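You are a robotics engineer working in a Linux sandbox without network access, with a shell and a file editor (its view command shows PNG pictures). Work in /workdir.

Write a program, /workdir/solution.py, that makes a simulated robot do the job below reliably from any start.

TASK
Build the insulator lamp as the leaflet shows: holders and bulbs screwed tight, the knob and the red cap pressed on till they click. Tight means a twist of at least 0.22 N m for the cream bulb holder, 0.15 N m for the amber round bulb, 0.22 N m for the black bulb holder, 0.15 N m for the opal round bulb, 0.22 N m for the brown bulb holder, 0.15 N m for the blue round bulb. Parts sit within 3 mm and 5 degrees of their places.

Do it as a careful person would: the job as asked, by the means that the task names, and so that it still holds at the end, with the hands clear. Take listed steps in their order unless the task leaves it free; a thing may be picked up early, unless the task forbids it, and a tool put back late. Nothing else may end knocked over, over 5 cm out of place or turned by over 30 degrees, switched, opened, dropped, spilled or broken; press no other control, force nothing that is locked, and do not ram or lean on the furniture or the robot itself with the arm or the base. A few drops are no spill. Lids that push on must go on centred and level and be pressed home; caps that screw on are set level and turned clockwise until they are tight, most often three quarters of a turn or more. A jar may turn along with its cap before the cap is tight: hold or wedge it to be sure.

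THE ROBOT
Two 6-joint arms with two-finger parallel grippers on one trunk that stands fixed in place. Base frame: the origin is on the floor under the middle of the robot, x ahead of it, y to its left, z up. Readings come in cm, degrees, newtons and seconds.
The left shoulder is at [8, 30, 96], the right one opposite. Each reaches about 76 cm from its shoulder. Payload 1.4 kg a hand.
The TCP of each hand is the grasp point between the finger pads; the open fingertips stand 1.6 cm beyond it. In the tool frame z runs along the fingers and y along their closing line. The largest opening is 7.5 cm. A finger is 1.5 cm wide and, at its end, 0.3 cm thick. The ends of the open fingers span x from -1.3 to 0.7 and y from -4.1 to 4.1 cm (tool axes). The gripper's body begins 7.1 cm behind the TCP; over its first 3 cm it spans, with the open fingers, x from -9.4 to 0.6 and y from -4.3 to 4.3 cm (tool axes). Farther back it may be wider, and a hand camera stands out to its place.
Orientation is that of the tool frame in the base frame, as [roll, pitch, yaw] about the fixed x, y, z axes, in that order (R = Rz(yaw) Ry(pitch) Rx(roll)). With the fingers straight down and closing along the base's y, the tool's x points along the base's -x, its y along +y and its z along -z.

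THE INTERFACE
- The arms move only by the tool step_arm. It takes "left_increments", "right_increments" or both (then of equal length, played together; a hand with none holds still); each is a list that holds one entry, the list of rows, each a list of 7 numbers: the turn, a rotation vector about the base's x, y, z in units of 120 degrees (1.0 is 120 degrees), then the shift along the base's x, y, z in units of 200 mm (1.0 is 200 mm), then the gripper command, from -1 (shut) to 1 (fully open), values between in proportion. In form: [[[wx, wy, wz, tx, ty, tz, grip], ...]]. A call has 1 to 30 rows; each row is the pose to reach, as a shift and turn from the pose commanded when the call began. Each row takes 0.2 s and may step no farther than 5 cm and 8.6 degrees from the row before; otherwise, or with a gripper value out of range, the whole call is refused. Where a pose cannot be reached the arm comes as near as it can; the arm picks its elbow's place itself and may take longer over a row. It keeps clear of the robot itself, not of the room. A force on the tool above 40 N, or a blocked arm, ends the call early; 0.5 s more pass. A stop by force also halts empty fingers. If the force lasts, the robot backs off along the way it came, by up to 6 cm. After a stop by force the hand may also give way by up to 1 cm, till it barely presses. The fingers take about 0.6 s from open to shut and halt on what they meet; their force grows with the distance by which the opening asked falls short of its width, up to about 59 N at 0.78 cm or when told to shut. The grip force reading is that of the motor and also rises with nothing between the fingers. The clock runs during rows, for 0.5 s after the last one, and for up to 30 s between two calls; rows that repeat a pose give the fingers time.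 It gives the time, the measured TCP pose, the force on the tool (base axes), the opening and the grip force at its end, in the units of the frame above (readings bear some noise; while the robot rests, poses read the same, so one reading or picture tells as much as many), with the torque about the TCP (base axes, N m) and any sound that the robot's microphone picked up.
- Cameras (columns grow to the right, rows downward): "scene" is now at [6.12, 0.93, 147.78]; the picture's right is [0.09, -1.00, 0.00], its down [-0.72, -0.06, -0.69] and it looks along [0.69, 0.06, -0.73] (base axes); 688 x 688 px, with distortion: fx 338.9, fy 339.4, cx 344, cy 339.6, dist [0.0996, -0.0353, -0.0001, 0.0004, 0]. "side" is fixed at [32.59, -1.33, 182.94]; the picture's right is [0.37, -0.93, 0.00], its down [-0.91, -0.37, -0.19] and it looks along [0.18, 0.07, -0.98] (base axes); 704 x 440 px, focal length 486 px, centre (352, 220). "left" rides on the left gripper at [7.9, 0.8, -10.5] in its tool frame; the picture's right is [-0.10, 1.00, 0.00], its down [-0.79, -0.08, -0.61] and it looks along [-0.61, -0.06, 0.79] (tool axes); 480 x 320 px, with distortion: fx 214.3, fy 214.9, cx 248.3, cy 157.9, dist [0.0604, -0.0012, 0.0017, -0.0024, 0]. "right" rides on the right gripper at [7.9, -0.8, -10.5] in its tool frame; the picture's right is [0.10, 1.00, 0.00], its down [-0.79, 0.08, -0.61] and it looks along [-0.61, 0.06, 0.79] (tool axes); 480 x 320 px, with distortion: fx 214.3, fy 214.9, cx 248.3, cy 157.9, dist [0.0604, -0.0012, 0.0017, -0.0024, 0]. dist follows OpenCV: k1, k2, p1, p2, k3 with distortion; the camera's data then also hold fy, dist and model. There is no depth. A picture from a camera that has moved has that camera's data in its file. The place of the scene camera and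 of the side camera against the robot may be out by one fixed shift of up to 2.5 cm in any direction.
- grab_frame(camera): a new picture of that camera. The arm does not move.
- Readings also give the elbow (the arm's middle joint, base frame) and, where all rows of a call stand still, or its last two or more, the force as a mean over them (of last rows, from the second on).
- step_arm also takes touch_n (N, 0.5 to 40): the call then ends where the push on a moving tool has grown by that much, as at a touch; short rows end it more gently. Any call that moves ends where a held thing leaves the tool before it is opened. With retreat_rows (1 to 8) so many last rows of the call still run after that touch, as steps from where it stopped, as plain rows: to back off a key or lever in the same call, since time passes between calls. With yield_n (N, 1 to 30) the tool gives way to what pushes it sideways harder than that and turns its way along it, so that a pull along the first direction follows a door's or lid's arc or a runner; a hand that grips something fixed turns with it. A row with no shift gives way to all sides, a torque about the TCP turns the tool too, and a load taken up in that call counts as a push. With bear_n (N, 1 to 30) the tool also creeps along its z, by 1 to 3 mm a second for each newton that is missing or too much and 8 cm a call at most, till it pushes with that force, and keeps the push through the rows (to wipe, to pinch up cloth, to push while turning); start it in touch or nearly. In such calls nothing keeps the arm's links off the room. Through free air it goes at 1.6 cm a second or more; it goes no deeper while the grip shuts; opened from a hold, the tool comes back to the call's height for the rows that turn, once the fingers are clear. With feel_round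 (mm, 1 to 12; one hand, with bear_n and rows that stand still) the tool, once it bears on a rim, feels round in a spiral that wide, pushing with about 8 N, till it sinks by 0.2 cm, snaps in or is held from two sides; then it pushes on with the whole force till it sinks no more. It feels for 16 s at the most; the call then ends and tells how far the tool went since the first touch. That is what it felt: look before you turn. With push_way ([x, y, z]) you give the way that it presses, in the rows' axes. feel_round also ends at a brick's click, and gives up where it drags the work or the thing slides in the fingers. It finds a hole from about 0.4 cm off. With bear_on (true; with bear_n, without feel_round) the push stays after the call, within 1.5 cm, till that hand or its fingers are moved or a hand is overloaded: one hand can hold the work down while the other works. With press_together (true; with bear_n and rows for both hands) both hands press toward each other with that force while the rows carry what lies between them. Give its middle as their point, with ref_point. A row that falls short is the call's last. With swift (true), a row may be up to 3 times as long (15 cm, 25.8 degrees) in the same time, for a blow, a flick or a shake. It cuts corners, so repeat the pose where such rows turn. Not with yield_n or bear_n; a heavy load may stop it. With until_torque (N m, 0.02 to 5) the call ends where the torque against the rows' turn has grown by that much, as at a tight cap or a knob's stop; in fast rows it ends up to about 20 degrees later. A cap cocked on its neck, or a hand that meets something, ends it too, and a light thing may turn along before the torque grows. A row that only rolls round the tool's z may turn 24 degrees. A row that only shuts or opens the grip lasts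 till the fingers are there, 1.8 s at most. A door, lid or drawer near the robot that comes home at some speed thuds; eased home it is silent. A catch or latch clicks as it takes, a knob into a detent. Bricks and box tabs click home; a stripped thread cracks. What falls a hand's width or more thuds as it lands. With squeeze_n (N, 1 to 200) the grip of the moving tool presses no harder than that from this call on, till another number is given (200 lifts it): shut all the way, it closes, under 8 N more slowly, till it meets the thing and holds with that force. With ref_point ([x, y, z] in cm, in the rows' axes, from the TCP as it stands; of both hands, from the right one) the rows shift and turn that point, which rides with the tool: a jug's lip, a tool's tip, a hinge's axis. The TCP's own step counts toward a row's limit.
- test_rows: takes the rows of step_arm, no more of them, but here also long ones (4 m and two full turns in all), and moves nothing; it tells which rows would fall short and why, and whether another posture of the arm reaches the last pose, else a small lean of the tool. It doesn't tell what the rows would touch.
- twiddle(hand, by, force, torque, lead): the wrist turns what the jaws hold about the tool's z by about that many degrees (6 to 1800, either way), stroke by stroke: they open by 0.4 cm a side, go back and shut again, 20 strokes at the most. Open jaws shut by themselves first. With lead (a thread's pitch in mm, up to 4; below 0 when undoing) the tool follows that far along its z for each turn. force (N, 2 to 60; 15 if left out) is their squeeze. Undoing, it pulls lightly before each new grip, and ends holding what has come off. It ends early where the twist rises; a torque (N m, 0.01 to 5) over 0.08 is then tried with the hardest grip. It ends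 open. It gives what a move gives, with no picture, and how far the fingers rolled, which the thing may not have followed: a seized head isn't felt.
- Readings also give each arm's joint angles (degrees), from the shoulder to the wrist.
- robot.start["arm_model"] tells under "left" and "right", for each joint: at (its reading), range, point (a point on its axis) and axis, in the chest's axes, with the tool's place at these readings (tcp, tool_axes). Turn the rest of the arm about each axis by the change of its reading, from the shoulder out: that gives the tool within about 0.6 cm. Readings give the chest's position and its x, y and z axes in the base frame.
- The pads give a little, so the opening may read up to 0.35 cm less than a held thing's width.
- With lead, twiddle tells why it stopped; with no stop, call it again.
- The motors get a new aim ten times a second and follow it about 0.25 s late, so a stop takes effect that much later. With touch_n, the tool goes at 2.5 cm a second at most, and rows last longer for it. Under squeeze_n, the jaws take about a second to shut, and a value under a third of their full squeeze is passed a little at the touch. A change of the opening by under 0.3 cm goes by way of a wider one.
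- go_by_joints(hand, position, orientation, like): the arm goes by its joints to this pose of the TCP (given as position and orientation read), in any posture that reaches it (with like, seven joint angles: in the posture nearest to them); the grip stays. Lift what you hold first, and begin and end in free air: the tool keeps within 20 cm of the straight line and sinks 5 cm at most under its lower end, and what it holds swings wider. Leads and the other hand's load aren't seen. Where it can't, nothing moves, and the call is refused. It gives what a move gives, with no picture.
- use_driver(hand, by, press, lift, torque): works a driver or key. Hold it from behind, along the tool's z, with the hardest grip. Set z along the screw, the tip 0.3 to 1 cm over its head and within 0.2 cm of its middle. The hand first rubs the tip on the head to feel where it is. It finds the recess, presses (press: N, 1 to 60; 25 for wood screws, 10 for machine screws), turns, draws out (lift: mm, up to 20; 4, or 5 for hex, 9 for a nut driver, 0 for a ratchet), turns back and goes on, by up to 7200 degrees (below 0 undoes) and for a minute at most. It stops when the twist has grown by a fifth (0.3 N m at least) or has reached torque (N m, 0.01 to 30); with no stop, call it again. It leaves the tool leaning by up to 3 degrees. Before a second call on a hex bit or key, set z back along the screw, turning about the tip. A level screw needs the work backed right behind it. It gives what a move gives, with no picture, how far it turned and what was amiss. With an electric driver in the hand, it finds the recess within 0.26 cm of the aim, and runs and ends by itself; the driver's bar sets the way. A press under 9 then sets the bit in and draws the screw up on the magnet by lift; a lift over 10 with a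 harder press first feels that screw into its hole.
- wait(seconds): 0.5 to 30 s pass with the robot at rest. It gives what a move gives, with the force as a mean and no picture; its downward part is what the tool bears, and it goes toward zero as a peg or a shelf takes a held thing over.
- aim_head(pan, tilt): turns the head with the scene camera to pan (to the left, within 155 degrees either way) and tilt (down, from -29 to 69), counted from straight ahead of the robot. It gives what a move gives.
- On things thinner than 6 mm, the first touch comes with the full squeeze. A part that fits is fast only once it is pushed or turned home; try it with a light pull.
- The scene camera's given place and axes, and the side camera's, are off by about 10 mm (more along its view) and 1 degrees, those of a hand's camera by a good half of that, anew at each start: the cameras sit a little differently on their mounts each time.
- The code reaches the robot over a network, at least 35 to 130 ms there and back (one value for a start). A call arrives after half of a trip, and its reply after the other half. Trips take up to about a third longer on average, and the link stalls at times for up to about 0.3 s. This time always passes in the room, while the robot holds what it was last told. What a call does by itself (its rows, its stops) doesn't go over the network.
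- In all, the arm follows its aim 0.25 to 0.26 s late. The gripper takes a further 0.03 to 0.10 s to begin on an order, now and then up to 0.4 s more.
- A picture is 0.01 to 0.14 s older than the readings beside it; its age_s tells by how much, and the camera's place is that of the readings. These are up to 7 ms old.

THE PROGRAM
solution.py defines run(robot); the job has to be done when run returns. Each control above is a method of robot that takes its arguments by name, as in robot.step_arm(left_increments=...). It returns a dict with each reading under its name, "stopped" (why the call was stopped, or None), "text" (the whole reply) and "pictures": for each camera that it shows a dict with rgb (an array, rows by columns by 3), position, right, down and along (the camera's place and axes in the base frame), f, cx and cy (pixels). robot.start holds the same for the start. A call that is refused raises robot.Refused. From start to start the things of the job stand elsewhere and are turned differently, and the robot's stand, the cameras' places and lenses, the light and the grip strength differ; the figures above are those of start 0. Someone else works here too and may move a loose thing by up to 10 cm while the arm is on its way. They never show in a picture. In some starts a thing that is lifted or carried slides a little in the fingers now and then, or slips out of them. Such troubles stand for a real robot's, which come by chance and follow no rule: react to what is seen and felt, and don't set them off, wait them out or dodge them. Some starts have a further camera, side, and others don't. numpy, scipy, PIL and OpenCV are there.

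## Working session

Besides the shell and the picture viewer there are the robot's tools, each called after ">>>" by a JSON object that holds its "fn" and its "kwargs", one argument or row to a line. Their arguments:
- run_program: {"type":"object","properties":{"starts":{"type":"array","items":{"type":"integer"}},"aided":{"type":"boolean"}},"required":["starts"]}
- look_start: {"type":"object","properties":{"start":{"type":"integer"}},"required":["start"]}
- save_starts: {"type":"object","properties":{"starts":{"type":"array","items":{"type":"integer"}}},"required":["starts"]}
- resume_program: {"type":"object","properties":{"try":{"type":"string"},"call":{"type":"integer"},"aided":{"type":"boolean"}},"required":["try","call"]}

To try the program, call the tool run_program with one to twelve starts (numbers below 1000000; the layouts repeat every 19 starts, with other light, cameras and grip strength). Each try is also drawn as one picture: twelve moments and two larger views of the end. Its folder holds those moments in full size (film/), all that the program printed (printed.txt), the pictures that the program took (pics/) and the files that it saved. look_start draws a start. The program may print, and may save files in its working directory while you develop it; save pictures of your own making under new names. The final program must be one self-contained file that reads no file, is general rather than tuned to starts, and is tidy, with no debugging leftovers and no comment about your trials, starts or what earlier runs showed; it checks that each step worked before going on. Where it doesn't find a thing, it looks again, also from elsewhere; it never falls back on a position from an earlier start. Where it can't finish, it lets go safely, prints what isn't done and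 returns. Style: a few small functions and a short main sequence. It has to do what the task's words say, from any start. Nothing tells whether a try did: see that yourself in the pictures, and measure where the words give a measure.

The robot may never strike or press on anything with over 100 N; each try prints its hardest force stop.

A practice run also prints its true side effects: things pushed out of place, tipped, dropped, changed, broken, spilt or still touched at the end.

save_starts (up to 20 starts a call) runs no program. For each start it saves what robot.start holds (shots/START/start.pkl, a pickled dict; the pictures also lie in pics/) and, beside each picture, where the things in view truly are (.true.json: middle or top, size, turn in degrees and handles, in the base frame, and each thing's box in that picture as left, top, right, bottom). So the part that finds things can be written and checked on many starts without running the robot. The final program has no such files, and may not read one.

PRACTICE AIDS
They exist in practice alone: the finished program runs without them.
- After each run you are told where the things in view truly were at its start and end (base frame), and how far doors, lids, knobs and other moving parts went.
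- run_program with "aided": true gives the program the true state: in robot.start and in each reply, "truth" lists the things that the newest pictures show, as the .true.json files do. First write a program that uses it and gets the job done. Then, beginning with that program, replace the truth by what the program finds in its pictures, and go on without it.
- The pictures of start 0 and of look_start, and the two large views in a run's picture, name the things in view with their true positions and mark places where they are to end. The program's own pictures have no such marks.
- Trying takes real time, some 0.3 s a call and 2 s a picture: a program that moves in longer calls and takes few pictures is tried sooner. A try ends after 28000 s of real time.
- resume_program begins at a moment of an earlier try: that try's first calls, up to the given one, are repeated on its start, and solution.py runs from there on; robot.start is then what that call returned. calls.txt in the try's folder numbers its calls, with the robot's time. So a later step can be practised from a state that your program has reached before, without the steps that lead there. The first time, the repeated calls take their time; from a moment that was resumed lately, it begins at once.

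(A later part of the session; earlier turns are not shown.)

>>> {"fn": "run_program", "kwargs": {
  "starts": [141,143],
  "aided": true
}}

```text
start 141: the program ran to its end; ended at 578 s after 236 calls; force stops 0; side effects: none; picture: runs/021_start141/film.png
truly, at the start (base frame, cm): oak lamp base middle [58.0, 15.0, 81.5], turned -90.0 degrees; brass cup middle [46.4, 48.5, 74.6], turned -119.0 degrees; brown insulator middle [43.8, 29.7, 75.8], turned -152.0 degrees; brass cup middle [43.0, 13.3, 74.6], turned -68.0 degrees; white insulator middle [53.7, 38.4, 75.8], turned -148.0 degrees; steel collar middle [36.4, 18.6, 74.7], turned -176.0 degrees; green insulator middle [69.3, 16.6, 75.8], turned 111.0 degrees; brass cup middle [69.1, 37.4, 74.6], turned 79.0 degrees; copper sleeve middle [47.5, -1.0, 75.4], turned -61.0 degrees; white insulator middle [65.5, 49.2, 75.8], turned 137.0 degrees; cream bulb holder middle [49.3, -14.3, 76.5], turned 9.0 degrees; amber round bulb middle [67.9, -7.1, 77.8], turned 87.0 degrees; black bulb holder middle [40.7, -12.8, 76.5], turned -167.0 degrees; opal round bulb middle [63.2, -29.5, 77.8], turned -108.0 degrees; brown bulb holder middle [45.4, 5.6, 76.5], turned 59.0 degrees; blue round bulb middle [37.6, -25.3, 77.8], turned 162.0 degrees
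truly, at the end (base frame, cm): oak lamp base middle [58.0, 15.0, 81.5], turned -90.0 degrees; brown insulator middle [43.8, 29.7, 75.8], turned -152.0 degrees; brass cup middle [43.0, 13.3, 74.6], turned -68.0 degrees; white insulator middle [53.7, 38.4, 75.8], turned -148.0 degrees; steel collar middle [36.4, 18.6, 74.7], turned -176.0 degrees; green insulator middle [69.3, 16.6, 75.8], turned 111.0 degrees; brass cup middle [69.1, 37.4, 74.6], turned 79.0 degrees; copper sleeve middle [47.5, -1.0, 75.4], turned -61.0 degrees; white insulator middle [65.5, 49.2, 75.8], turned 137.0 degrees; cream bulb holder middle [49.3, -14.3, 76.5], turned 9.0 degrees; amber round bulb middle [67.9, -7.1, 77.8], turned 87.0 degrees; black bulb holder middle [40.7, -12.8, 76.5], turned -167.0 degrees; opal round bulb middle [63.2, -29.5, 77.8], turned -108.0 degrees; brown bulb holder middle [45.4, 5.6, 76.5], turned 59.0 degrees; blue round bulb middle [37.6, -25.3, 77.8], turned 162.0 degrees; black dimmer knob middle [43.9, 19.7, 74.9], turned -176.0 degrees
Trouble: the base is not where it was
Trouble: the base is not where it was
Trouble: the base is not where it was
Trouble: the base is not where it was
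Trouble: the base is not where it was
Trouble: the base is not where it was
Trouble: the base is not where it was
Trouble: the base is not where it was
Trouble: the base is not where it was
Trouble: the base is not where it was
Trouble: the base is not where it was
Trouble: the base is not where it was
Trouble: the base is not where it was
Trouble: the base is not where it was
Trouble: the base is not where it was
Trouble: the base is not where it was
Trouble: the base is not where it was
Trouble: the base is not where it was
Trouble: the base is not where it was
Trouble: the base is not where it was
Trouble: the base is not where it was
Trouble: the base is not where it was
Trouble: the base is not where it was
Trouble: the base is not where it was
Trouble: the base is not where it was
Trouble: the base is not where it was
Trouble: the base is not where it was
Trouble: the base is not where it was
Trouble: the base is not where it was
Trouble: the base is not where it was
Trouble: the base is not where it was
Trouble: the base is not where it was

start 143: the program ran to its end; ended at 204 s after 116 calls; force stops 0; side effects: none; picture: runs/021_start143/film.png
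truly, at the start (base frame, cm): oak lamp base middle [40.9, 18.0, 81.5], turned -87.0 degrees; brass cup middle [21.6, 27.2, 74.6], turned -46.0 degrees; brown insulator middle [51.6, 49.1, 75.8], turned -103.0 degrees; brass cup middle [24.7, 16.9, 74.6], turned 62.0 degrees; white insulator middle [46.1, 42.1, 75.8], turned 84.0 degrees; steel collar middle [31.0, 38.0, 74.7], turned 58.0 degrees; green insulator middle [54.5, 16.0, 75.8], turned 74.0 degrees; brass cup middle [25.2, 51.5, 74.6], turned 41.0 degrees; copper sleeve middle [31.2, 7.2, 75.4], turned 177.0 degrees; white insulator middle [42.4, 51.3, 75.8], turned 170.0 degrees; cream bulb holder middle [23.5, -15.1, 76.5], turned 33.0 degrees; amber round bulb middle [63.6, -11.2, 77.8], turned -33.0 degrees; black bulb holder middle [33.0, -4.5, 76.5], turned 41.0 degrees; opal round bulb middle [38.2, -22.7, 77.8], turned -93.0 degrees; brown bulb holder middle [26.4, -22.1, 76.5], turned -176.0 degrees; blue round bulb middle [54.1, -3.5, 77.8], turned -79.0 degrees
truly, at the end (base frame, cm): oak lamp base middle [41.2, 18.5, 81.5], turned -85.0 degrees; brass cup middle [21.6, 27.2, 74.6], turned -46.0 degrees; brown insulator middle [51.6, 49.1, 75.8], turned -103.0 degrees; brass cup middle [24.7, 16.9, 74.6], turned 62.0 degrees; white insulator middle [46.1, 42.1, 75.8], turned 84.0 degrees; steel collar middle [31.0, 38.0, 74.7], turned 58.0 degrees; green insulator middle [54.5, 16.0, 75.8], turned 74.0 degrees; brass cup middle [25.2, 51.5, 74.6], turned 41.0 degrees; copper sleeve middle [31.2, 7.2, 75.4], turned 177.0 degrees; white insulator middle [42.4, 51.3, 75.8], turned 170.0 degrees; cream bulb holder middle [23.5, -15.1, 76.5], turned 33.0 degrees; amber round bulb middle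 [63.6, -11.2, 77.8], turned -33.0 degrees; black bulb holder middle [33.0, -4.5, 76.5], turned 41.0 degrees; opal round bulb middle [38.2, -22.7, 77.8], turned -93.0 degrees; brown bulb holder middle [26.4, -22.1, 76.5], turned -176.0 degrees; blue round bulb middle [54.1, -3.5, 77.8], turned -79.0 degrees
```

```bash
cd /workdir; for s in 141 143; do echo == $s; grep "SHIFT\|drag\|base now\|TROUBLE" runs/021_start$s/dbg.txt | cut -c1-160 | head -62; done
```

```text
== 141
SHIFT [ 1.04 -3.86  0.  ] [   0.      0.   -179.83] left cost 0.24 tilt 0 yaw -20 7.5 [23.97 12.6  74.  ]
TROUBLE the base is not where it was 
SHIFT [ 1.02 -3.88  0.  ] [   0.      0.   -179.82] left cost 0.24 tilt 0 yaw -20 7.5 [23.98 12.62 74.  ]
TROUBLE the base is not where it was 
SHIFT [ 1.02 -3.9   0.  ] [   0.      0.   -179.82] left cost 0.23 tilt 0 yaw -20 7.5 [23.98 12.64 74.  ]
TROUBLE the base is not where it was 
SHIFT [ 1.02 -3.91  0.  ] [   0.      0.   -179.82] left cost 0.23 tilt 0 yaw -20 7.5 [23.98 12.65 74.  ]
TROUBLE the base is not where it was 
SHIFT [ 1.02 -3.92  0.  ] [   0.      0.   -179.82] left cost 0.23 tilt 0 yaw -20 7.5 [23.98 12.66 74.  ]
TROUBLE the base is not where it was 
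SHIFT [ 1.02 -3.92  0.  ] [   0.      0.   -179.82] left cost 0.23 tilt 0 yaw -20 7.5 [23.98 12.66 74.  ]
TROUBLE the base is not where it was 
SHIFT [ 1.02 -3.93  0.  ] [   0.      0.   -179.82] left cost 0.23 tilt 0 yaw -20 7.5 [23.98 12.67 74.  ]
TROUBLE the base is not where it was 
SHIFT [ 1.02 -3.93  0.  ] [   0.      0.   -179.83] left cost 0.23 tilt 0 yaw -20 7.5 [23.98 12.67 74.  ]
TROUBLE the base is not where it was 
SHIFT [-0.01 -0.07  0.  ] [   0.      0.   -179.83] left cost 0.23 tilt 0 yaw -20 7.5 [23.98 12.67 74.  ]
TROUBLE the base is not where it was 
SHIFT [-0.01 -0.08  0.  ] [   0.      0.   -179.83] left cost 0.23 tilt 0 yaw -20 7.5 [23.98 12.68 74.  ]
TROUBLE the base is not where it was 
SHIFT [-0.01 -0.08  0.  ] [   0.      0.   -179.83] left cost 0.23 tilt 0 yaw -20 7.5 [23.98 12.69 74.  ]
TROUBLE the base is not where it was 
SHIFT [-0.01 -0.08  0.  ] [   0.      0.   -179.83] left cost 0.23 tilt 0 yaw -20 7.5 [23.98 12.69 74.  ]
TROUBLE the base is not where it was 
SHIFT [-0.01 -0.09  0.  ] [   0.      0.   -179.83] left cost 0.23 tilt 0 yaw -20 7.5 [23.97 12.69 74.  ]
TROUBLE the base is not where it was 
SHIFT [-0.   -0.09  0.  ] [   0.      0.   -179.84] left cost 0.23 tilt 0 yaw -20 7.5 [23.97 12.69 74.  ]
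TROUBLE the base is not where it was 
SHIFT [-0.   -0.09  0.  ] [   0.      0.   -179.84] left cost 0.23 tilt 0 yaw -20 7.5 [23.97 12.69 74.  ]
TROUBLE the base is not where it was 
SHIFT [ 0.   -0.09  0.  ] [   0.      0.   -179.84] left cost 0.23 tilt 0 yaw -20 7.5 [23.97 12.7  74.  ]
TROUBLE the base is not where it was 
SHIFT [-0.    6.91  0.  ] [   0.      0.   -179.84] left cost 0.23 tilt 0 yaw -20 7.5 [23.97 12.7  74.  ]
TROUBLE the base is not where it was 
SHIFT [0.  6.9 0. ] [   0.      0.   -179.84] left cost 0.23 tilt 0 yaw -20 7.5 [23.97 12.7  74.  ]
TROUBLE the base is not where it was 
SHIFT [0.  6.9 0. ] [   0.      0.   -179.84] left cost 0.23 tilt 0 yaw -20 7.5 [23.96 12.7  74.  ]
TROUBLE the base is not where it was 
SHIFT [0.  6.9 0. ] [   0.      0.   -179.84] left cost 0.23 tilt 0 yaw -20 7.5 [23.96 12.71 74.  ]
TROUBLE the base is not where it was 
SHIFT [0.01 6.9  0.  ] [   0.      0.   -179.84] left cost 0.23 tilt 0 yaw -20 7.5 [23.96 12.71 74.  ]
TROUBLE the base is not where it was 
SHIFT [0.01 6.89 0.  ] [   0.      0.   -179.85] left cost 0.23 tilt 0 yaw -20 7.5 [23.96 12.71 74.  ]
TROUBLE the base is not where it was 
SHIFT [0.01 6.89 0.  ] [   0.      0.   -179.85] left cost 0.23 tilt 0 yaw -20 7.5 [23.96 12.71 74.  ]
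TROUBLE the base is not where it was 
SHIFT [0.01 6.89 0.  ] [   0.      0.   -179.85] left cost 0.23 tilt 0 yaw -20 7.5 [23.96 12.71 74.  ]
TROUBLE the base is not where it was 
SHIFT [ 0.01 -0.11  0.  ] [   0.      0.   -179.85] left cost 0.23 tilt 0 yaw -20 7.5 [23.96 12.71 74.  ]
TROUBLE the base is not where it was 
SHIFT [ 0.01 -0.11  0.  ] [   0.      0.   -179.85] left cost 0.23 tilt 0 yaw -20 7.5 [23.96 12.72 74.  ]
TROUBLE the base is not where it was 
SHIFT [ 0.01 -0.11  0.  ] [   0.      0.   -179.85] left cost 0.23 tilt 0 yaw -20 7.5 [23.95 12.72 74.  ]
TROUBLE the base is not where it was 
SHIFT [ 0.02 -0.11  0.  ] [   0.      0.   -179.86] left cost 0.23 tilt 0 yaw -20 7.5 [23.95 12.72 74.  ]
TROUBLE the base is not where it was 
SHIFT [ 0.02 -0.12  0.  ] [   0.      0.   -179.86] left cost 0.23 tilt 0 yaw -20 7.5 [23.95 12.72 74.  ]
TROUBLE the base is not where it was 
SHIFT [ 0.02 -0.12  0.  ] [   0.      0.   -179.86] left cost 0.23 tilt 0 yaw -20 7.5 [23.95 12.72 74.  ]
TROUBLE the base is not where it was 
SHIFT [ 0.02 -0.12  0.  ] [   0.      0.   -179.86] left cost 0.23 tilt 0 yaw -20 7.5 [23.95 12.73 74.  ]
TROUBLE the base is not where it was 
== 143
SHIFT [ 1.04 -3.86  0.  ] [-0.   -0.    2.79] left cost 0.17 tilt 5 yaw -22 7.513625846641277 [40.59 18.16 74.  ]
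   drag 0.00 [0. 0.] 4 [ 0.56 -0.03] [-0.01  0.03  0.09] [-0.01  0.01 -0.1 ] #39 t93 F[ 2.   0.7 -2.8] T[-0.03  0.09 -0.05] w0.95 g49.5
   drag 0.18 [ 0.03 -0.07] 7 [1.07 0.15] [-0.06 -0.17  0.11] [ 0.12  0.3  -0.3 ] #40 t94 F[-1.4  3.5 -6.3] T[-0.11 -0.01 -0.01] w0.95 g49.9
   drag 0.35 [ 0.65 -1.34] 8 [-0.3   1.27] [-0.02 -0.34  0.13] [ 0.29  0.68 -0.3 ] #41 t94 F[ -2.4   5.9 -10.4] T[-0.35 -0.03 -0.1 ] w0.95 g50.1
   drag 0.35 [ 1.62 -3.87] 11 [-3.13  3.31] [ 0.04 -0.41  0.19] [ 0.41  0.97 -0.3 ] #42 t95 F[ -3.1   7.9 -11.3] T[-0.32  0.09 -0.06] w0.95 g50.6
   drag 0.35 [ 2.45 -6.23] 14 [-5.57  5.26] [ 0.43 -1.07  0.27] [-0.37 -0.29 -0.41] #43 t96 F[ -3.2   6.5 -11.5] T[ 0.08  0.15 -0.11] w0.95 g49.6
   drag 0.53 [ 2.29 -6.93] 14 [-4.37  5.77] [ 0.89 -1.87  0.27] [-0.46 -0.74 -0.21] #44 t97 F[ -1.3   8.5 -10.5] T[-0.08  0.14 -0.17] w0.95 g49.9
   drag 0.70 [ 1.45 -7.32] 14 [-3.14  6.47] [ 1.11 -2.53  0.3 ] [-0.77 -1.13 -0.23] #45 t98 F[ 0.1  8.1 -9.1] T[ 0.04  0.09 -0.09] w0.95 g50.5
   drag 0.88 [ 0.53 -7.73] 15 [-1.73  7.1 ] [ 1.24 -3.77  0.28] [-1.22 -1.24 -0.18] #46 t99 F[ -4.1   6.  -16.6] T[ 0.31 -0.31 -0.06] w0.95 g50.4
   drag 1.00 [-0.26 -6.75] 14 [-0.27  5.72] [ 1.23 -3.79  0.28] [-0.82 -0.85  0.04] #47 t99 F[  0.2   7.9 -11.9] T[ 0.05  0.   -0.05] w0.95 g50.3
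   base now [41.86 14.86 74.  ] [ 0.   -0.   -2.06] err[-0.34  0.06 -4.97] tilt 0 z 74.0 base err[-0.34  0.06]
SHIFT [-1.27  3.29  0.  ] [ 0.   -0.   -2.06] left cost 0.11 tilt 35 yaw -22 4.433867331559201 [41.86 14.86 74.  ]
   drag 0.00 [0. 0.] 4 [-2.33 -0.04] [0.11 0.09 0.09] [-0.08 -0.18  0.1 ] #61 t126 F[-2.   0.9 -2.6] T[-0.02 -0.2  -0.04] w0.95 g49.0
   drag 0.19 [-0.28 -0.22] 7 [-3.94 -0.06] [0.15 0.18 0.2 ] [-0.23 -0.85  0.36] #62 t127 F[ 2.7 -2.7 -4.5] T[ 0.18  0.14 -0.06] w0.95 g49.2
   drag 0.38 [-1.28  0.96] 9 [-2.37 -0.85] [0.09 0.31 0.17] [-0.65 -1.63  0.11] #63 t128 F[  5.   -4.8 -10.2] T[0.37 0.06 0.07] w0.95 g48.8
   drag 0.38 [-2.72  3.47] 11 [ 0.4  -2.91] [0.11 0.36 0.21] [-0.67 -1.63  0.02] #64 t129 F[  4.   -7.4 -11.6] T[ 0.28 -0.23 -0.03] w0.95 g49.0
   drag 0.38 [-4.2   5.85] 14 [ 1.64 -4.66] [-0.08  0.76  0.23] [-0.23 -1.37  0.46] #65 t130 F[  4.3  -8.1 -13.1] T[ 0.18  0.02 -0.04] w0.95 g49.4
   drag 0.57 [-5.23  7.22] 16 [ 1.99 -5.64] [-0.41  1.53  0.23] [ 0.11 -0.86  1.09] #66 t131 F[  3.9  -8.5 -10.5] T[-0.02 -0.1  -0.11] w0.95 g49.7
   drag 0.76 [-6.04  8.31] 16 [ 2.58 -6.55] [-0.82  2.32  0.21] [ 0.26 -0.5   2.09] #67 t131 F[  5.9 -11.1 -12. ] T[ 0.34  0.14 -0.04] w0.95 g49.0
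   drag 0.95 [-6.45  9.08] 16 [ 2.81 -7.2 ] [-1.2   3.18  0.23] [ 0.5  -0.16  3.46] #68 t132 F[  6.5 -10.  -10.9] T[0.15 0.01 0.  ] w0.95 g49.3
   drag 1.00 [-6.52  9.31] 16 [ 2.14 -6.87] [-1.3  3.4  0.2] [0.66 0.1  3.62] #69 t133 F[  3.6  -9.5 -10.2] T[-0.04 -0.21 -0.01] w0.95 g48.8
   base now [40.6  17.68 74.  ] [ 0.  -0.   1.4] err[-0.3   0.08 -4.97] tilt 0 z 74.0 base err[-0.3   0.08]
SHIFT [-0.01  4.48  0.  ] [ 0.  -0.   1.4] left cost 0.17 tilt 5 yaw -19 7.513625846641277 [40.6  17.68 74.  ]
   drag 0.00 [0. 0.] 4 [0.54 0.01] [0.03 0.09 0.09] [-0.03 -0.09  0.1 ] #82 t156 F[ 0.9 -0.7 -4. ] T[-0.07  0.05 -0.05] w0.95 g47.9
   drag 0.16 [-0.07 -0.21] 7 [0.72 0.07] [0.06 0.29 0.13] [-0.34 -0.   -0.01] #83 t157 F[-0.4 -1.9 -6.1] T[ 0.24 -0.01 -0.04] w0.95 g48.3
   drag 0.31 [-0.16  0.82] 8 [ 1.27 -1.34] [0.01 0.45 0.09] [-0.58 -0.33 -0.11] #84 t158 F[-4.  -4.8 -6.7] T[ 0.37 -0.31 -0.07] w0.95 g47.4
   drag 0.31 [-0.06  3.18] 10 [ 3.19 -3.68] [-0.02  0.55  0.18] [-0.49 -0.36 -0.1 ] #85 t158 F[ 0.6 -9.2 -8.2] T[ 0.47 -0.03  0.02] w0.95 g48.3
   drag 0.31 [0.12 5.31] 12 [ 4.08 -5.65] [0.2  1.11 0.23] [-0.17 -0.58  0.25] #86 t159 F[  1.4  -7.2 -12.5] T[-0.02 -0.14 -0.05] w0.95 g48.0
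   drag 0.47 [-0.27  6.03] 13 [ 4.85 -6.  ] [0.21 1.71 0.17] [-0.23 -0.57  0.27] #87 t160 F[-1.8 -5.9 -5.9] T[ 0.02 -0.14 -0.08] w0.95 g48.4
   drag 0.62 [-0.63  6.99] 14 [ 5.89 -7.02] [0.34 2.43 0.26] [-0.2  -0.5   0.19] #88 t161 F[ 0.6 -9.9 -8.9] T[ 0.19 -0.02 -0.04] w0.95 g46.9
   drag 0.78 [-1.25  7.91] 15 [ 6.81 -7.88] [0.38 3.26 0.25] [ 0.04 -0.71 -0.06] #89 t162 F[ 1.  -6.5 -7. ] T[-0.32 -0.13  0.  ] w0.95 g48.2
   drag 0.94 [-1.91  8.51] 16 [ 8.01 -8.16] [0.32 4.46 0.27] [ 0.49 -0.36  0.47] #90 t163 F[  2.1  -5.  -16.8] T[-0.39 -0.02 -0.07] w0.95 g48.1
   drag 1.00 [-2.34  7.86] 15 [ 7.58 -6.63] [0.25 4.74 0.31] [ 0.44 -0.14  0.57] #91 t163 F[  2.7  -8.1 -11.5] T[-0.15 -0.2   0.01] w0.95 g47.0
   base now [40.92 21.72 74.  ] [0.   0.   8.24] err[-0.38  0.12 -4.97] tilt 0 z 74.0 base err[-0.38  0.12]
SHIFT [-0.33 -3.57  0.  ] [0.   0.   8.24] left cost 0.16 tilt 5 yaw -17 7.513625846641277 [40.92 21.72 74.  ]
   drag 0.00 [0. 0.] 4 [ 0.54 -0.05] [0.03 0.08 0.08] [-0.22 -0.04  0.08] #104 t188 F[ 2.6  0.9 -2.3] T[-0.14  0.04  0.05] w0.95 g48.8
   drag 0.19 [-0.07 -0.21] 7 [1.01 0.23] [-0.02 -0.2   0.1 ] [-0.1   0.03 -0.42] #105 t189 F[-1.6  3.  -5.7] T[-0.25  0.   -0.03] w0.95 g49.0
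   drag 0.38 [-0.15 -1.44] 8 [0.78 1.72] [-0.03 -0.34  0.2 ] [ 0.02  0.11 -0.81] #106 t190 F[  3.    5.6 -10.1] T[-0.53  0.09 -0.05] w0.95 g49.2
   drag 0.38 [-0.32 -4.09] 11 [0.06 4.37] [-0.05 -0.73  0.25] [-0.07  0.14 -1.42] #107 t191 F[  3.2   7.  -10.3] T[-0.32  0.08 -0.03] w0.95 g48.6
   drag 0.57 [-0.44 -5.75] 13 [-0.3   6.17] [-0.09 -2.19  0.22] [-0.65 -0.38 -3.36] #108 t192 F[ 0.7  6.7 -6.6] T[ 0.09  0.12 -0.1 ] w0.95 g48.4
   drag 0.75 [-0.61 -5.51] 13 [0.42 5.09] [-0.09 -2.27  0.21] [-0.48 -0.13 -3.75] #109 t193 F[  2.    8.9 -10.3] T[-0.47 -0.02 -0.1 ] w0.92 g48.2
   drag 0.94 [-0.87 -6.81] 14 [0.11 6.92] [-0.11 -3.61  0.27] [-0.82 -0.3  -5.28] #110 t194 F[  0.5   7.6 -11.7] T[-0.03  0.03 -0.06] w0.92 g48.4
   drag 1.00 [-1.21 -6.52] 14 [0.41 5.72] [-0.14 -3.63  0.25] [-0.61  0.05 -5.57] #111 t194 F[  0.7   7.4 -11.9] T[-0.01  0.03 -0.02] w0.92 g48.0
   base now [40.82 18.62 74.  ] [0.   0.   4.85] err[-0.38  0.12 -4.97] tilt 0 z 74.0 base err[-0.38  0.12]
```

```bash
cd /workdir; wc -l src/*.py; head -30 runs/021_start141/dbg.txt; ls runs/021_start141/pics | head -30
```

```text
  249 src/a_geom.py
  401 src/b_world.py
  194 src/c_find.py
  129 src/d_arm.py
  271 src/e_plan.py
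  110 src/g_cell.py
  409 src/h_hand.py
  121 src/m_main.py
   73 src/z_dev.py
 1957 total
  find base 0.00 0.53 [24.76 12.77 76.79] [0. 0. 0.]
  find rack 0.00 0.74 [ 57.99 -13.36  72.62] [0. 0. 0.]
  found red cap [42.13 -1.55 74.  ] [-0. -0.  1.] 
  found black knob [44.48 18.59 74.  ] [-0. -0.  1.] 
  found brass cup [43.6  12.26 74.  ] [-0. -0.  1.] err[ 0.6  -1.04 -0.  ] tilt 0 z 74.0 base err[-33.06  -3.65]
  found brass cup [46.61 46.95 74.  ] [-0. -0.  1.] err[ 0.21 -1.55  0.  ] tilt 0 z 74.0 base err[-33.06  -3.65]
  unsure brass cup [69.06 36.07 74.  ] [-0. -0.  1.] err[-0.04 -1.33 -0.  ] tilt 0 z 74.0 base err[-33.06  -3.65]
  found brown insulator [44.17 28.32 74.  ] [-0. -0.  1.] err[ 0.37 -1.38 -0.01] tilt 0 z 74.0 base err[-33.06  -3.65]
  unsure white insulator [65.29 47.68 74.  ] [-0. -0.  1.] err[-0.21 -1.52 -0.01] tilt 0 z 74.0 base err[-33.06  -3.65]
  found copper sleeve [48.12 -1.78 74.  ] [-0. -0.  1.] err[ 0.62 -0.78 -0.02] tilt 0 z 74.0 base err[-33.06  -3.65]
  unsure steel collar [37.04 17.33 74.  ] [-0. -0.  1.] err[ 0.64 -1.27 -0.02] tilt 0 z 74.0 base err[-33.06  -3.65]
  found white insulator [53.53 36.76 74.  ] [-0. -0.  1.] err[-0.17 -1.64 -0.01] tilt 0 z 74.0 base err[-33.06  -3.65]
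  found green insulator [69.29 15.78 74.  ] [-0. -0.  1.] err[-0.01 -0.82 -0.  ] tilt 0 z 74.0 base err[-33.06  -3.65]
  found cream holder [ 50.1  -14.85  74.  ] [-0. -0.  1.] err[ 0.8  -0.55 -0.  ] tilt 0 z 74.0 base err[-33.06  -3.65]
  found black holder [ 41.68 -13.43  74.  ] [-0. -0.  1.] err[ 0.98 -0.63 -0.  ] tilt 0 z 74.0 base err[-33.06  -3.65]
  found brown holder [46.12  4.63 74.  ] [-0. -0.  1.] err[ 0.72 -0.97 -0.  ] tilt 0 z 74.0 base err[-33.06  -3.65]
  found amber bulb [68.19 -7.47 74.  ] [-0. -0.  1.] err[ 0.29 -0.37 -0.  ] tilt 0 z 74.0 base err[-33.06  -3.65]
  found opal bulb [ 63.94 -29.66  74.  ] [-0. -0.  1.] err[ 0.74 -0.16 -0.01] tilt 0 z 74.0 base err[-33.06  -3.65]
  found blue bulb [ 38.68 -25.71  74.  ] [-0. -0.  1.] err[ 1.08 -0.41 -0.  ] tilt 0 z 74.0 base err[-33.06  -3.65]
  unsure brass cup [68.8  36.65 74.  ] [-0. -0.  1.] err[-0.3  -0.75 -0.  ] tilt 0 z 74.0 base err[-33.79  -2.89]
  unsure white insulator [65.06 48.31 74.  ] [-0. -0.  1.] err[-0.44 -0.89 -0.01] tilt 0 z 74.0 base err[-33.79  -2.89]
lookout 15 0.71
  unsure brass cup [68.87 36.77 74.  ] [-0. -0.  1.] err[-0.23 -0.63 -0.  ] tilt 0 z 74.0 base err[-33.85  -2.72]
  unsure white insulator [65.15 48.48 74.  ] [-0. -0.  1.] err[-0.35 -0.72 -0.01] tilt 0 z 74.0 base err[-33.85  -2.72]
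lookout 16 0.74
  unsure brass cup [68.89 36.97 74.  ] [-0. -0.  1.] err[-0.21 -0.43 -0.  ] tilt 0 z 74.0 base err[-33.95  -2.54]
  unsure white insulator [65.11 48.7  74.  ] [-0. -0.  1.] err[-0.39 -0.5  -0.01] tilt 0 z 74.0 base err[-33.95  -2.54]
lookout 17 0.74
  doubt brass cup [69.03 37.12 74.  ] 0.40 0.41
  unsure brass cup [64.7  34.12 76.26] [ 0.84 -0.54  0.  ] err[-3.89 -3.61  1.66] tilt 0 z 74.0 base err[-33.96  -2.43]
000_left.json
000_left.png
000_right.json
000_right.png
000_scene.json
000_scene.png
000_side.json
000_side.png
005_scene.json
005_scene.png
008_right.json
008_right.png
010_right.json
010_right.png
013_right.json
013_right.png
015_right.json
015_right.png
018_right.json
018_right.png
021_right.json
021_right.png
022_right.json
022_right.png
026_left.json
026_left.png
029_left.json
029_left.png
031_left.json
031_left.png
```

```bash
cd /workdir; cat src/c_find.py
```

```text
# ---------------------------------------------------------------- finding things

# Redness, blueness and brightness against the table, then how widely each of them varies.
COLOURS = {
    "table": (0, 0, -0.05, 0.02, 0.04, 0.17),
    "red cap": (0.68, 0.1, -0.45, 0.3, 0.12, 0.45),
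    "black knob": (-0.11, 0.23, -0.65, 0.06, 0.08, 0.4),
    "brass cup": (-0.02, -0.2, 0.18, 0.12, 0.24, 0.45),
    "brown insulator": (0.06, 0.14, -0.38, 0.1, 0.08, 0.45),
    "white insulator": (-0.13, 0.2, 0.35, 0.06, 0.07, 0.35),
    "green insulator": (-0.36, 0.06, -0.25, 0.15, 0.1, 0.5),
    "copper sleeve": (0.3, -0.14, -0.42, 0.15, 0.15, 0.48),
    "steel collar": (-0.1, 0.17, 0.15, 0.07, 0.1, 0.45),
    "cream holder": (-0.08, 0.03, 0.1, 0.04, 0.06, 0.3),
    "black holder": (-0.03, 0.09, -1.05, 0.07, 0.1, 0.35),
    "brown holder": (0.27, -0.12, -0.67, 0.09, 0.1, 0.3),
    "amber bulb": (0.26, -0.52, -0.26, 0.09, 0.2, 0.25),
    "opal bulb": (-0.13, 0.21, 0.33, 0.06, 0.07, 0.25),
    "blue bulb": (-0.48, 0.55, -0.18, 0.15, 0.13, 0.3),
}
# The share of its outline that a part of each kind shows as clear edges.
CRISPNESS = {"cap": 0.9, "knob": 0.95, "cup": 0.8, "collar": 0.82, "sleeve": 0.78, "bulb": 0.85, "insulator": 0.72, "holder": 0.67}
CLEAR = 0.78
CELLS = np.dstack([*np.mgrid[12:94, -66:67], np.full((82, 133), TABLE)])
Sighting = namedtuple("Sighting", "name worth pose pixel radius")


def likeness(name, tint):
    mean, sigma = np.reshape(np.float32(COLOURS[name]), (2, 3))
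    return np.exp(-np.square((tint - mean) / sigma).sum(-1) / 6)


def merit(view, part, fit):
    """How well a fit shows a part, by its edges and its colour; about 1 where it shows clearly."""
    T = view.camera.pose() @ fit.seen_from
    skin = apply(T, part.shape.skin(view.eye_for(T)))
    skin, colour = skin[view.unhidden(part, skin)], 0.4
    if len(skin) > 3:
        tints = view.sample(view.tint, skin[None])[0]
        colour = likeness(part.name, np.median(tints, axis=0)) * (1 - likeness("table", tints).mean())
    return fit.quality / CRISPNESS[part.kind] * np.sqrt(colour)


def shows(view, part):
    """Whether a picture shows a part; it takes more while a loose part has never been seen clearly."""
    fit, known = view.fits.get(part), part.sure or bool(part.parent)
    if not fit or fit.quality < 0.32:
        return False
    return known and fit.quality > 0.5 or merit(view, part, fit) > (0.22 if known else 0.45)


def lacks(view, part):
    """Whether a picture should show a part and does not."""
    return part in view.fits and view.fits[part].share > 0.6 and not shows(view, part)


def shows_base(view, base):
    """Whether a picture shows the base, with what is on it, where it is thought to be."""
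    lamp = [fit.quality for thing, fit in view.fits.items() if base in (thing, thing.parent)]
    return bool(lamp) and np.mean(lamp) > 0.38


class Bench:
    """The table in cells of 1 cm: where its top is, where that is bare, and how far off what stands at its back is."""

    def __init__(self, view):
        redness, blueness, brightness = cv2.split(view.sample(view.tint, CELLS))
        wooden = (abs(redness) < 0.1) & (abs(blueness) < 0.12)
        covered = view.covered(CELLS.reshape(-1, 3)).reshape(wooden.shape)
        foreign = cv2.blur(np.float32(~wooden & ~covered), (7, 7)) > 0.55
        begun = np.maximum.accumulate(cv2.erode(np.uint8(~foreign), np.ones((7, 1)), anchor=(0, 0)) > 0)
        beyond = cv2.morphologyEx(np.uint8(np.maximum.accumulate(foreign & begun)), cv2.MORPH_OPEN, np.ones((1, 11))) > 0
        self.top = np.pad((begun & ~beyond)[3:-3, 3:-3], 3)
        self.bare = self.top & (wooden & (brightness > -0.7) | covered)
        self.to_back = self.distance_to(beyond) - self.distance_to(~beyond) - 1
        self.off_top = self.distance_to(self.top)

    @staticmethod
    def distance_to(mask):
        return cv2.distanceTransform(np.uint8(~mask), cv2.DIST_L2, 5)

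    @staticmethod
    def at(grid, points):
        i, j = np.clip(np.rint(points - CELLS[0, 0])[..., :2], 0, np.array(grid.shape) - 1).astype(int).T
        return grid[i, j]


def peak(score):
    """Where the best score of a square window lies, from its middle."""
    return np.array(np.unravel_index(score.argmax(), score.shape))[::-1] - len(score) // 2


def placements(view, thing):
    """Likely poses of the base or the rack within reach: where the outline of its top lies on the edges of a plan."""
    top, found = Z * (thing.shape.centre + thing.shape.half), []
    grid = cv2.resize(np.dstack([*np.mgrid[-6:92, -72:73], np.full((98, 145), TABLE)]), None, fx=4, fy=4)
    slopes = cv2.split(cv2.GaussianBlur(slopes_of(view.sample(view.vivid, grid + top), view.sample(view.shade, grid + top)), (0, 0), 1))
    middles, spans = (np.vstack(each) for each in zip(*[solid.edges(1000 * Z) for solid in thing.solids]))
    level = abs(middles[:, 2] - top[2]) < 0.02
    for yaw in range(0, 180, 3):
        (i, j), (a, b) = (apply(pose(turn=Z * yaw), each[level])[:, :2].T for each in (middles, spans))
        kernels = np.zeros((3, 141, 141), np.float32)
        for kernel, weights in zip(kernels, (a * a - b * b, -2 * a * b, 0.2 * (a * a + b * b))):
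            np.add.at(kernel, (np.int32(4 * i + 70.5), np.int32(4 * j + 70.5)), weights / np.hypot(a, b))
        score = sum(cv2.filter2D(image, -1, kernel) for image, kernel in zip(slopes, kernels))
        peaks = (score == cv2.dilate(score, np.ones((9, 9)))) & (abs(grid - [47, 0, TABLE]) < [27, 55, 1]).all(2)
        found += zip(score[peaks], grid[peaks], [yaw] * peaks.sum())
    chosen = []
    for _, point, yaw in sorted(found, key=lambda each: -each[0]):
        if len(chosen) < 8 and all(norm(point - other) > 1.5 for other, _ in chosen):
            chosen.append((point, yaw))
    return [pose(point, Z * (yaw + turn)) for point, yaw in chosen for turn in (0, 180)]


def best_fit(view, thing, poses, cov):
    """The quality and pose of the best fit of a thing near one of these poses."""
    fits = [view.fit(thing, T, cov) for T in poses]
    return max([(fit.quality, view.camera.pose() @ fit.seen_from) for fit in fits if fit] + [(0, None)], key=lambda each: each[0])


def locate(view, thing, other):
    """Searches the head's picture for the base or the rack, unless it shows well where it is thought to be."""
    tracked = view.fits[thing].quality if thing in view.fits else 0
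    if tracked < 0.65:
        poses = [T for T in placements(view, thing) + [thing.pose()] * thing.seen if other.shape.distance(apply(inv(other.pose()) @ T, Z)) > 2
                 and (not thing.seen or T[:2, 0] @ thing.pose()[:2, 0] > 0 and norm(T[:3, 3] - thing.foot()) < 15)]
        quality, T = best_fit(view, thing, poses, spread(0.7, 0.7, 0.3 if thing.seen else 1.5, 0, 0, 3))
        log('  find', thing.name, '%.2f %.2f' % (tracked, quality), T is not None and T[:3, 3], thing.foot()) #D
        if quality > max(0.5, tracked + 0.06):
            T[:3, 3] = view.points_at(view.project(apply(inv(view.camera.pose()), T[None, :3, 3])), TABLE)[0]
            view.enter(thing, T)


def scan(view, part, stance, allowed, most=6):
    """Searches a picture, tile by tile, for the likeliest poses of a part that rests as stance gives."""
    centre, colour, reach = apply(stance, part.shape.centre), likeness(part.name, view.tint), 12
    tiles = np.mgrid[reach:view.size[0]:2 * reach, reach:view.size[1]:2 * reach].reshape(2, -1).T
    promising = cv2.dilate(cv2.blur(colour, (5, 5)), np.ones((3 * reach, 3 * reach)))[tiles[:, 1], tiles[:, 0]] > 0.35
    colour, back, found = padded(colour), inv(view.camera.pose()), []
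    for tile, point in zip(tiles[promising], view.points_at(tiles[promising], TABLE + centre[2])):
        if not allowed(point, 6):
            continue
        T = pose(point - centre) @ stance
        middles, spans = view.edges(part, T)
        shown = np.nonzero(view.within(apply(back @ T, middles), -20))[0]
        if len(shown) > 0.5 * len(middles):
            shown = shown[::len(shown) // 60 + 1]
            pixels, normals, lengths = view.trace(back @ T, middles[shown], spans[shown])
            skin = np.clip(view.project(apply(back @ T, part.shape.skin(view.eye_for(T)))), -20, view.size + 20)
            score = overlap(view.slopes, pixels, normals, lengths, reach) + 0.7 * np.mean(windows(colour, skin, reach), axis=0)
            point = view.points_at((tile + peak(score))[None], TABLE + centre[2])[0]
            if allowed(point, 0):
                found.append((score.max(), *point))
    points = []
    for _, *point in sorted(found, reverse=True):
        if len(points) < most and all(norm(other - point) > 1 for other in points):
            points.append(np.array(point))
    return [pose(point - centre) @ stance for point in points]


def stances(part):
    """The ways in which a part may rest; one that was lost may have tumbled."""
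    upside_down = [resting(part.kind, 180)] * (part.kind in ("cap", "knob", "cup", "holder"))
    return [pose()] + (lying(part.kind, 30) + upside_down) * part.lost


def sightings(view, part, allowed, hints):
    """Where a picture may show a part: anywhere that is allowed, or at one of the hinted poses."""
    for T in [T for stance in stances(part) for T in scan(view, part, stance, allowed)] + hints:
        fit = view.fit(part, T, sliding(T, 0.35, 12))
        if fit and fit.share > 0.5:
            worth = merit(view, part, fit) * min(1, 0.5 + 0.6 * fit.share) * (1 if T[2, 2] > 0.9 else 0.85)
            yield Sighting(part.name, worth, view.camera.pose() @ fit.seen_from, fit.pixels.mean(0), np.ptp(fit.pixels, axis=0).min() / 2)


def assign(view, parts, found):
    """Shares out the sightings among missing and doubtful parts, so that no blob of the picture counts twice."""
    def gain(part, sighting):
        strayed = np.tanh(norm((sighting.pose - part.last_seen)[:2, 3]) / 40) if part.last_seen is not None else 0
        return max(sighting.worth - (CLEAR if part.seen else 0.33 + 0.2 * strayed), 0) * part.shape.extent

    blobs = []
    for sighting in sorted(found, key=lambda each: -each.worth * each.radius):
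        near = [blob for blob in blobs if norm(blob[0].pixel - sighting.pixel) < max(blob[0].radius, sighting.radius)]
        near[0].append(sighting) if near else blobs.append([sighting])
    best = [[max([each for each in blob if each.name == part.name], key=lambda each: each.worth, default=None)
             for blob in blobs] for part in parts]
    gains = np.array([[gain(part, each) if each else 0 for each in row] for part, row in zip(parts, best)])
    for i, j in zip(*linear_sum_assignment(gains, maximize=True)):
        if gains[i, j]:
            view.enter(parts[i], best[i][j].pose)
            parts[i].sure = best[i][j].worth > CLEAR
```

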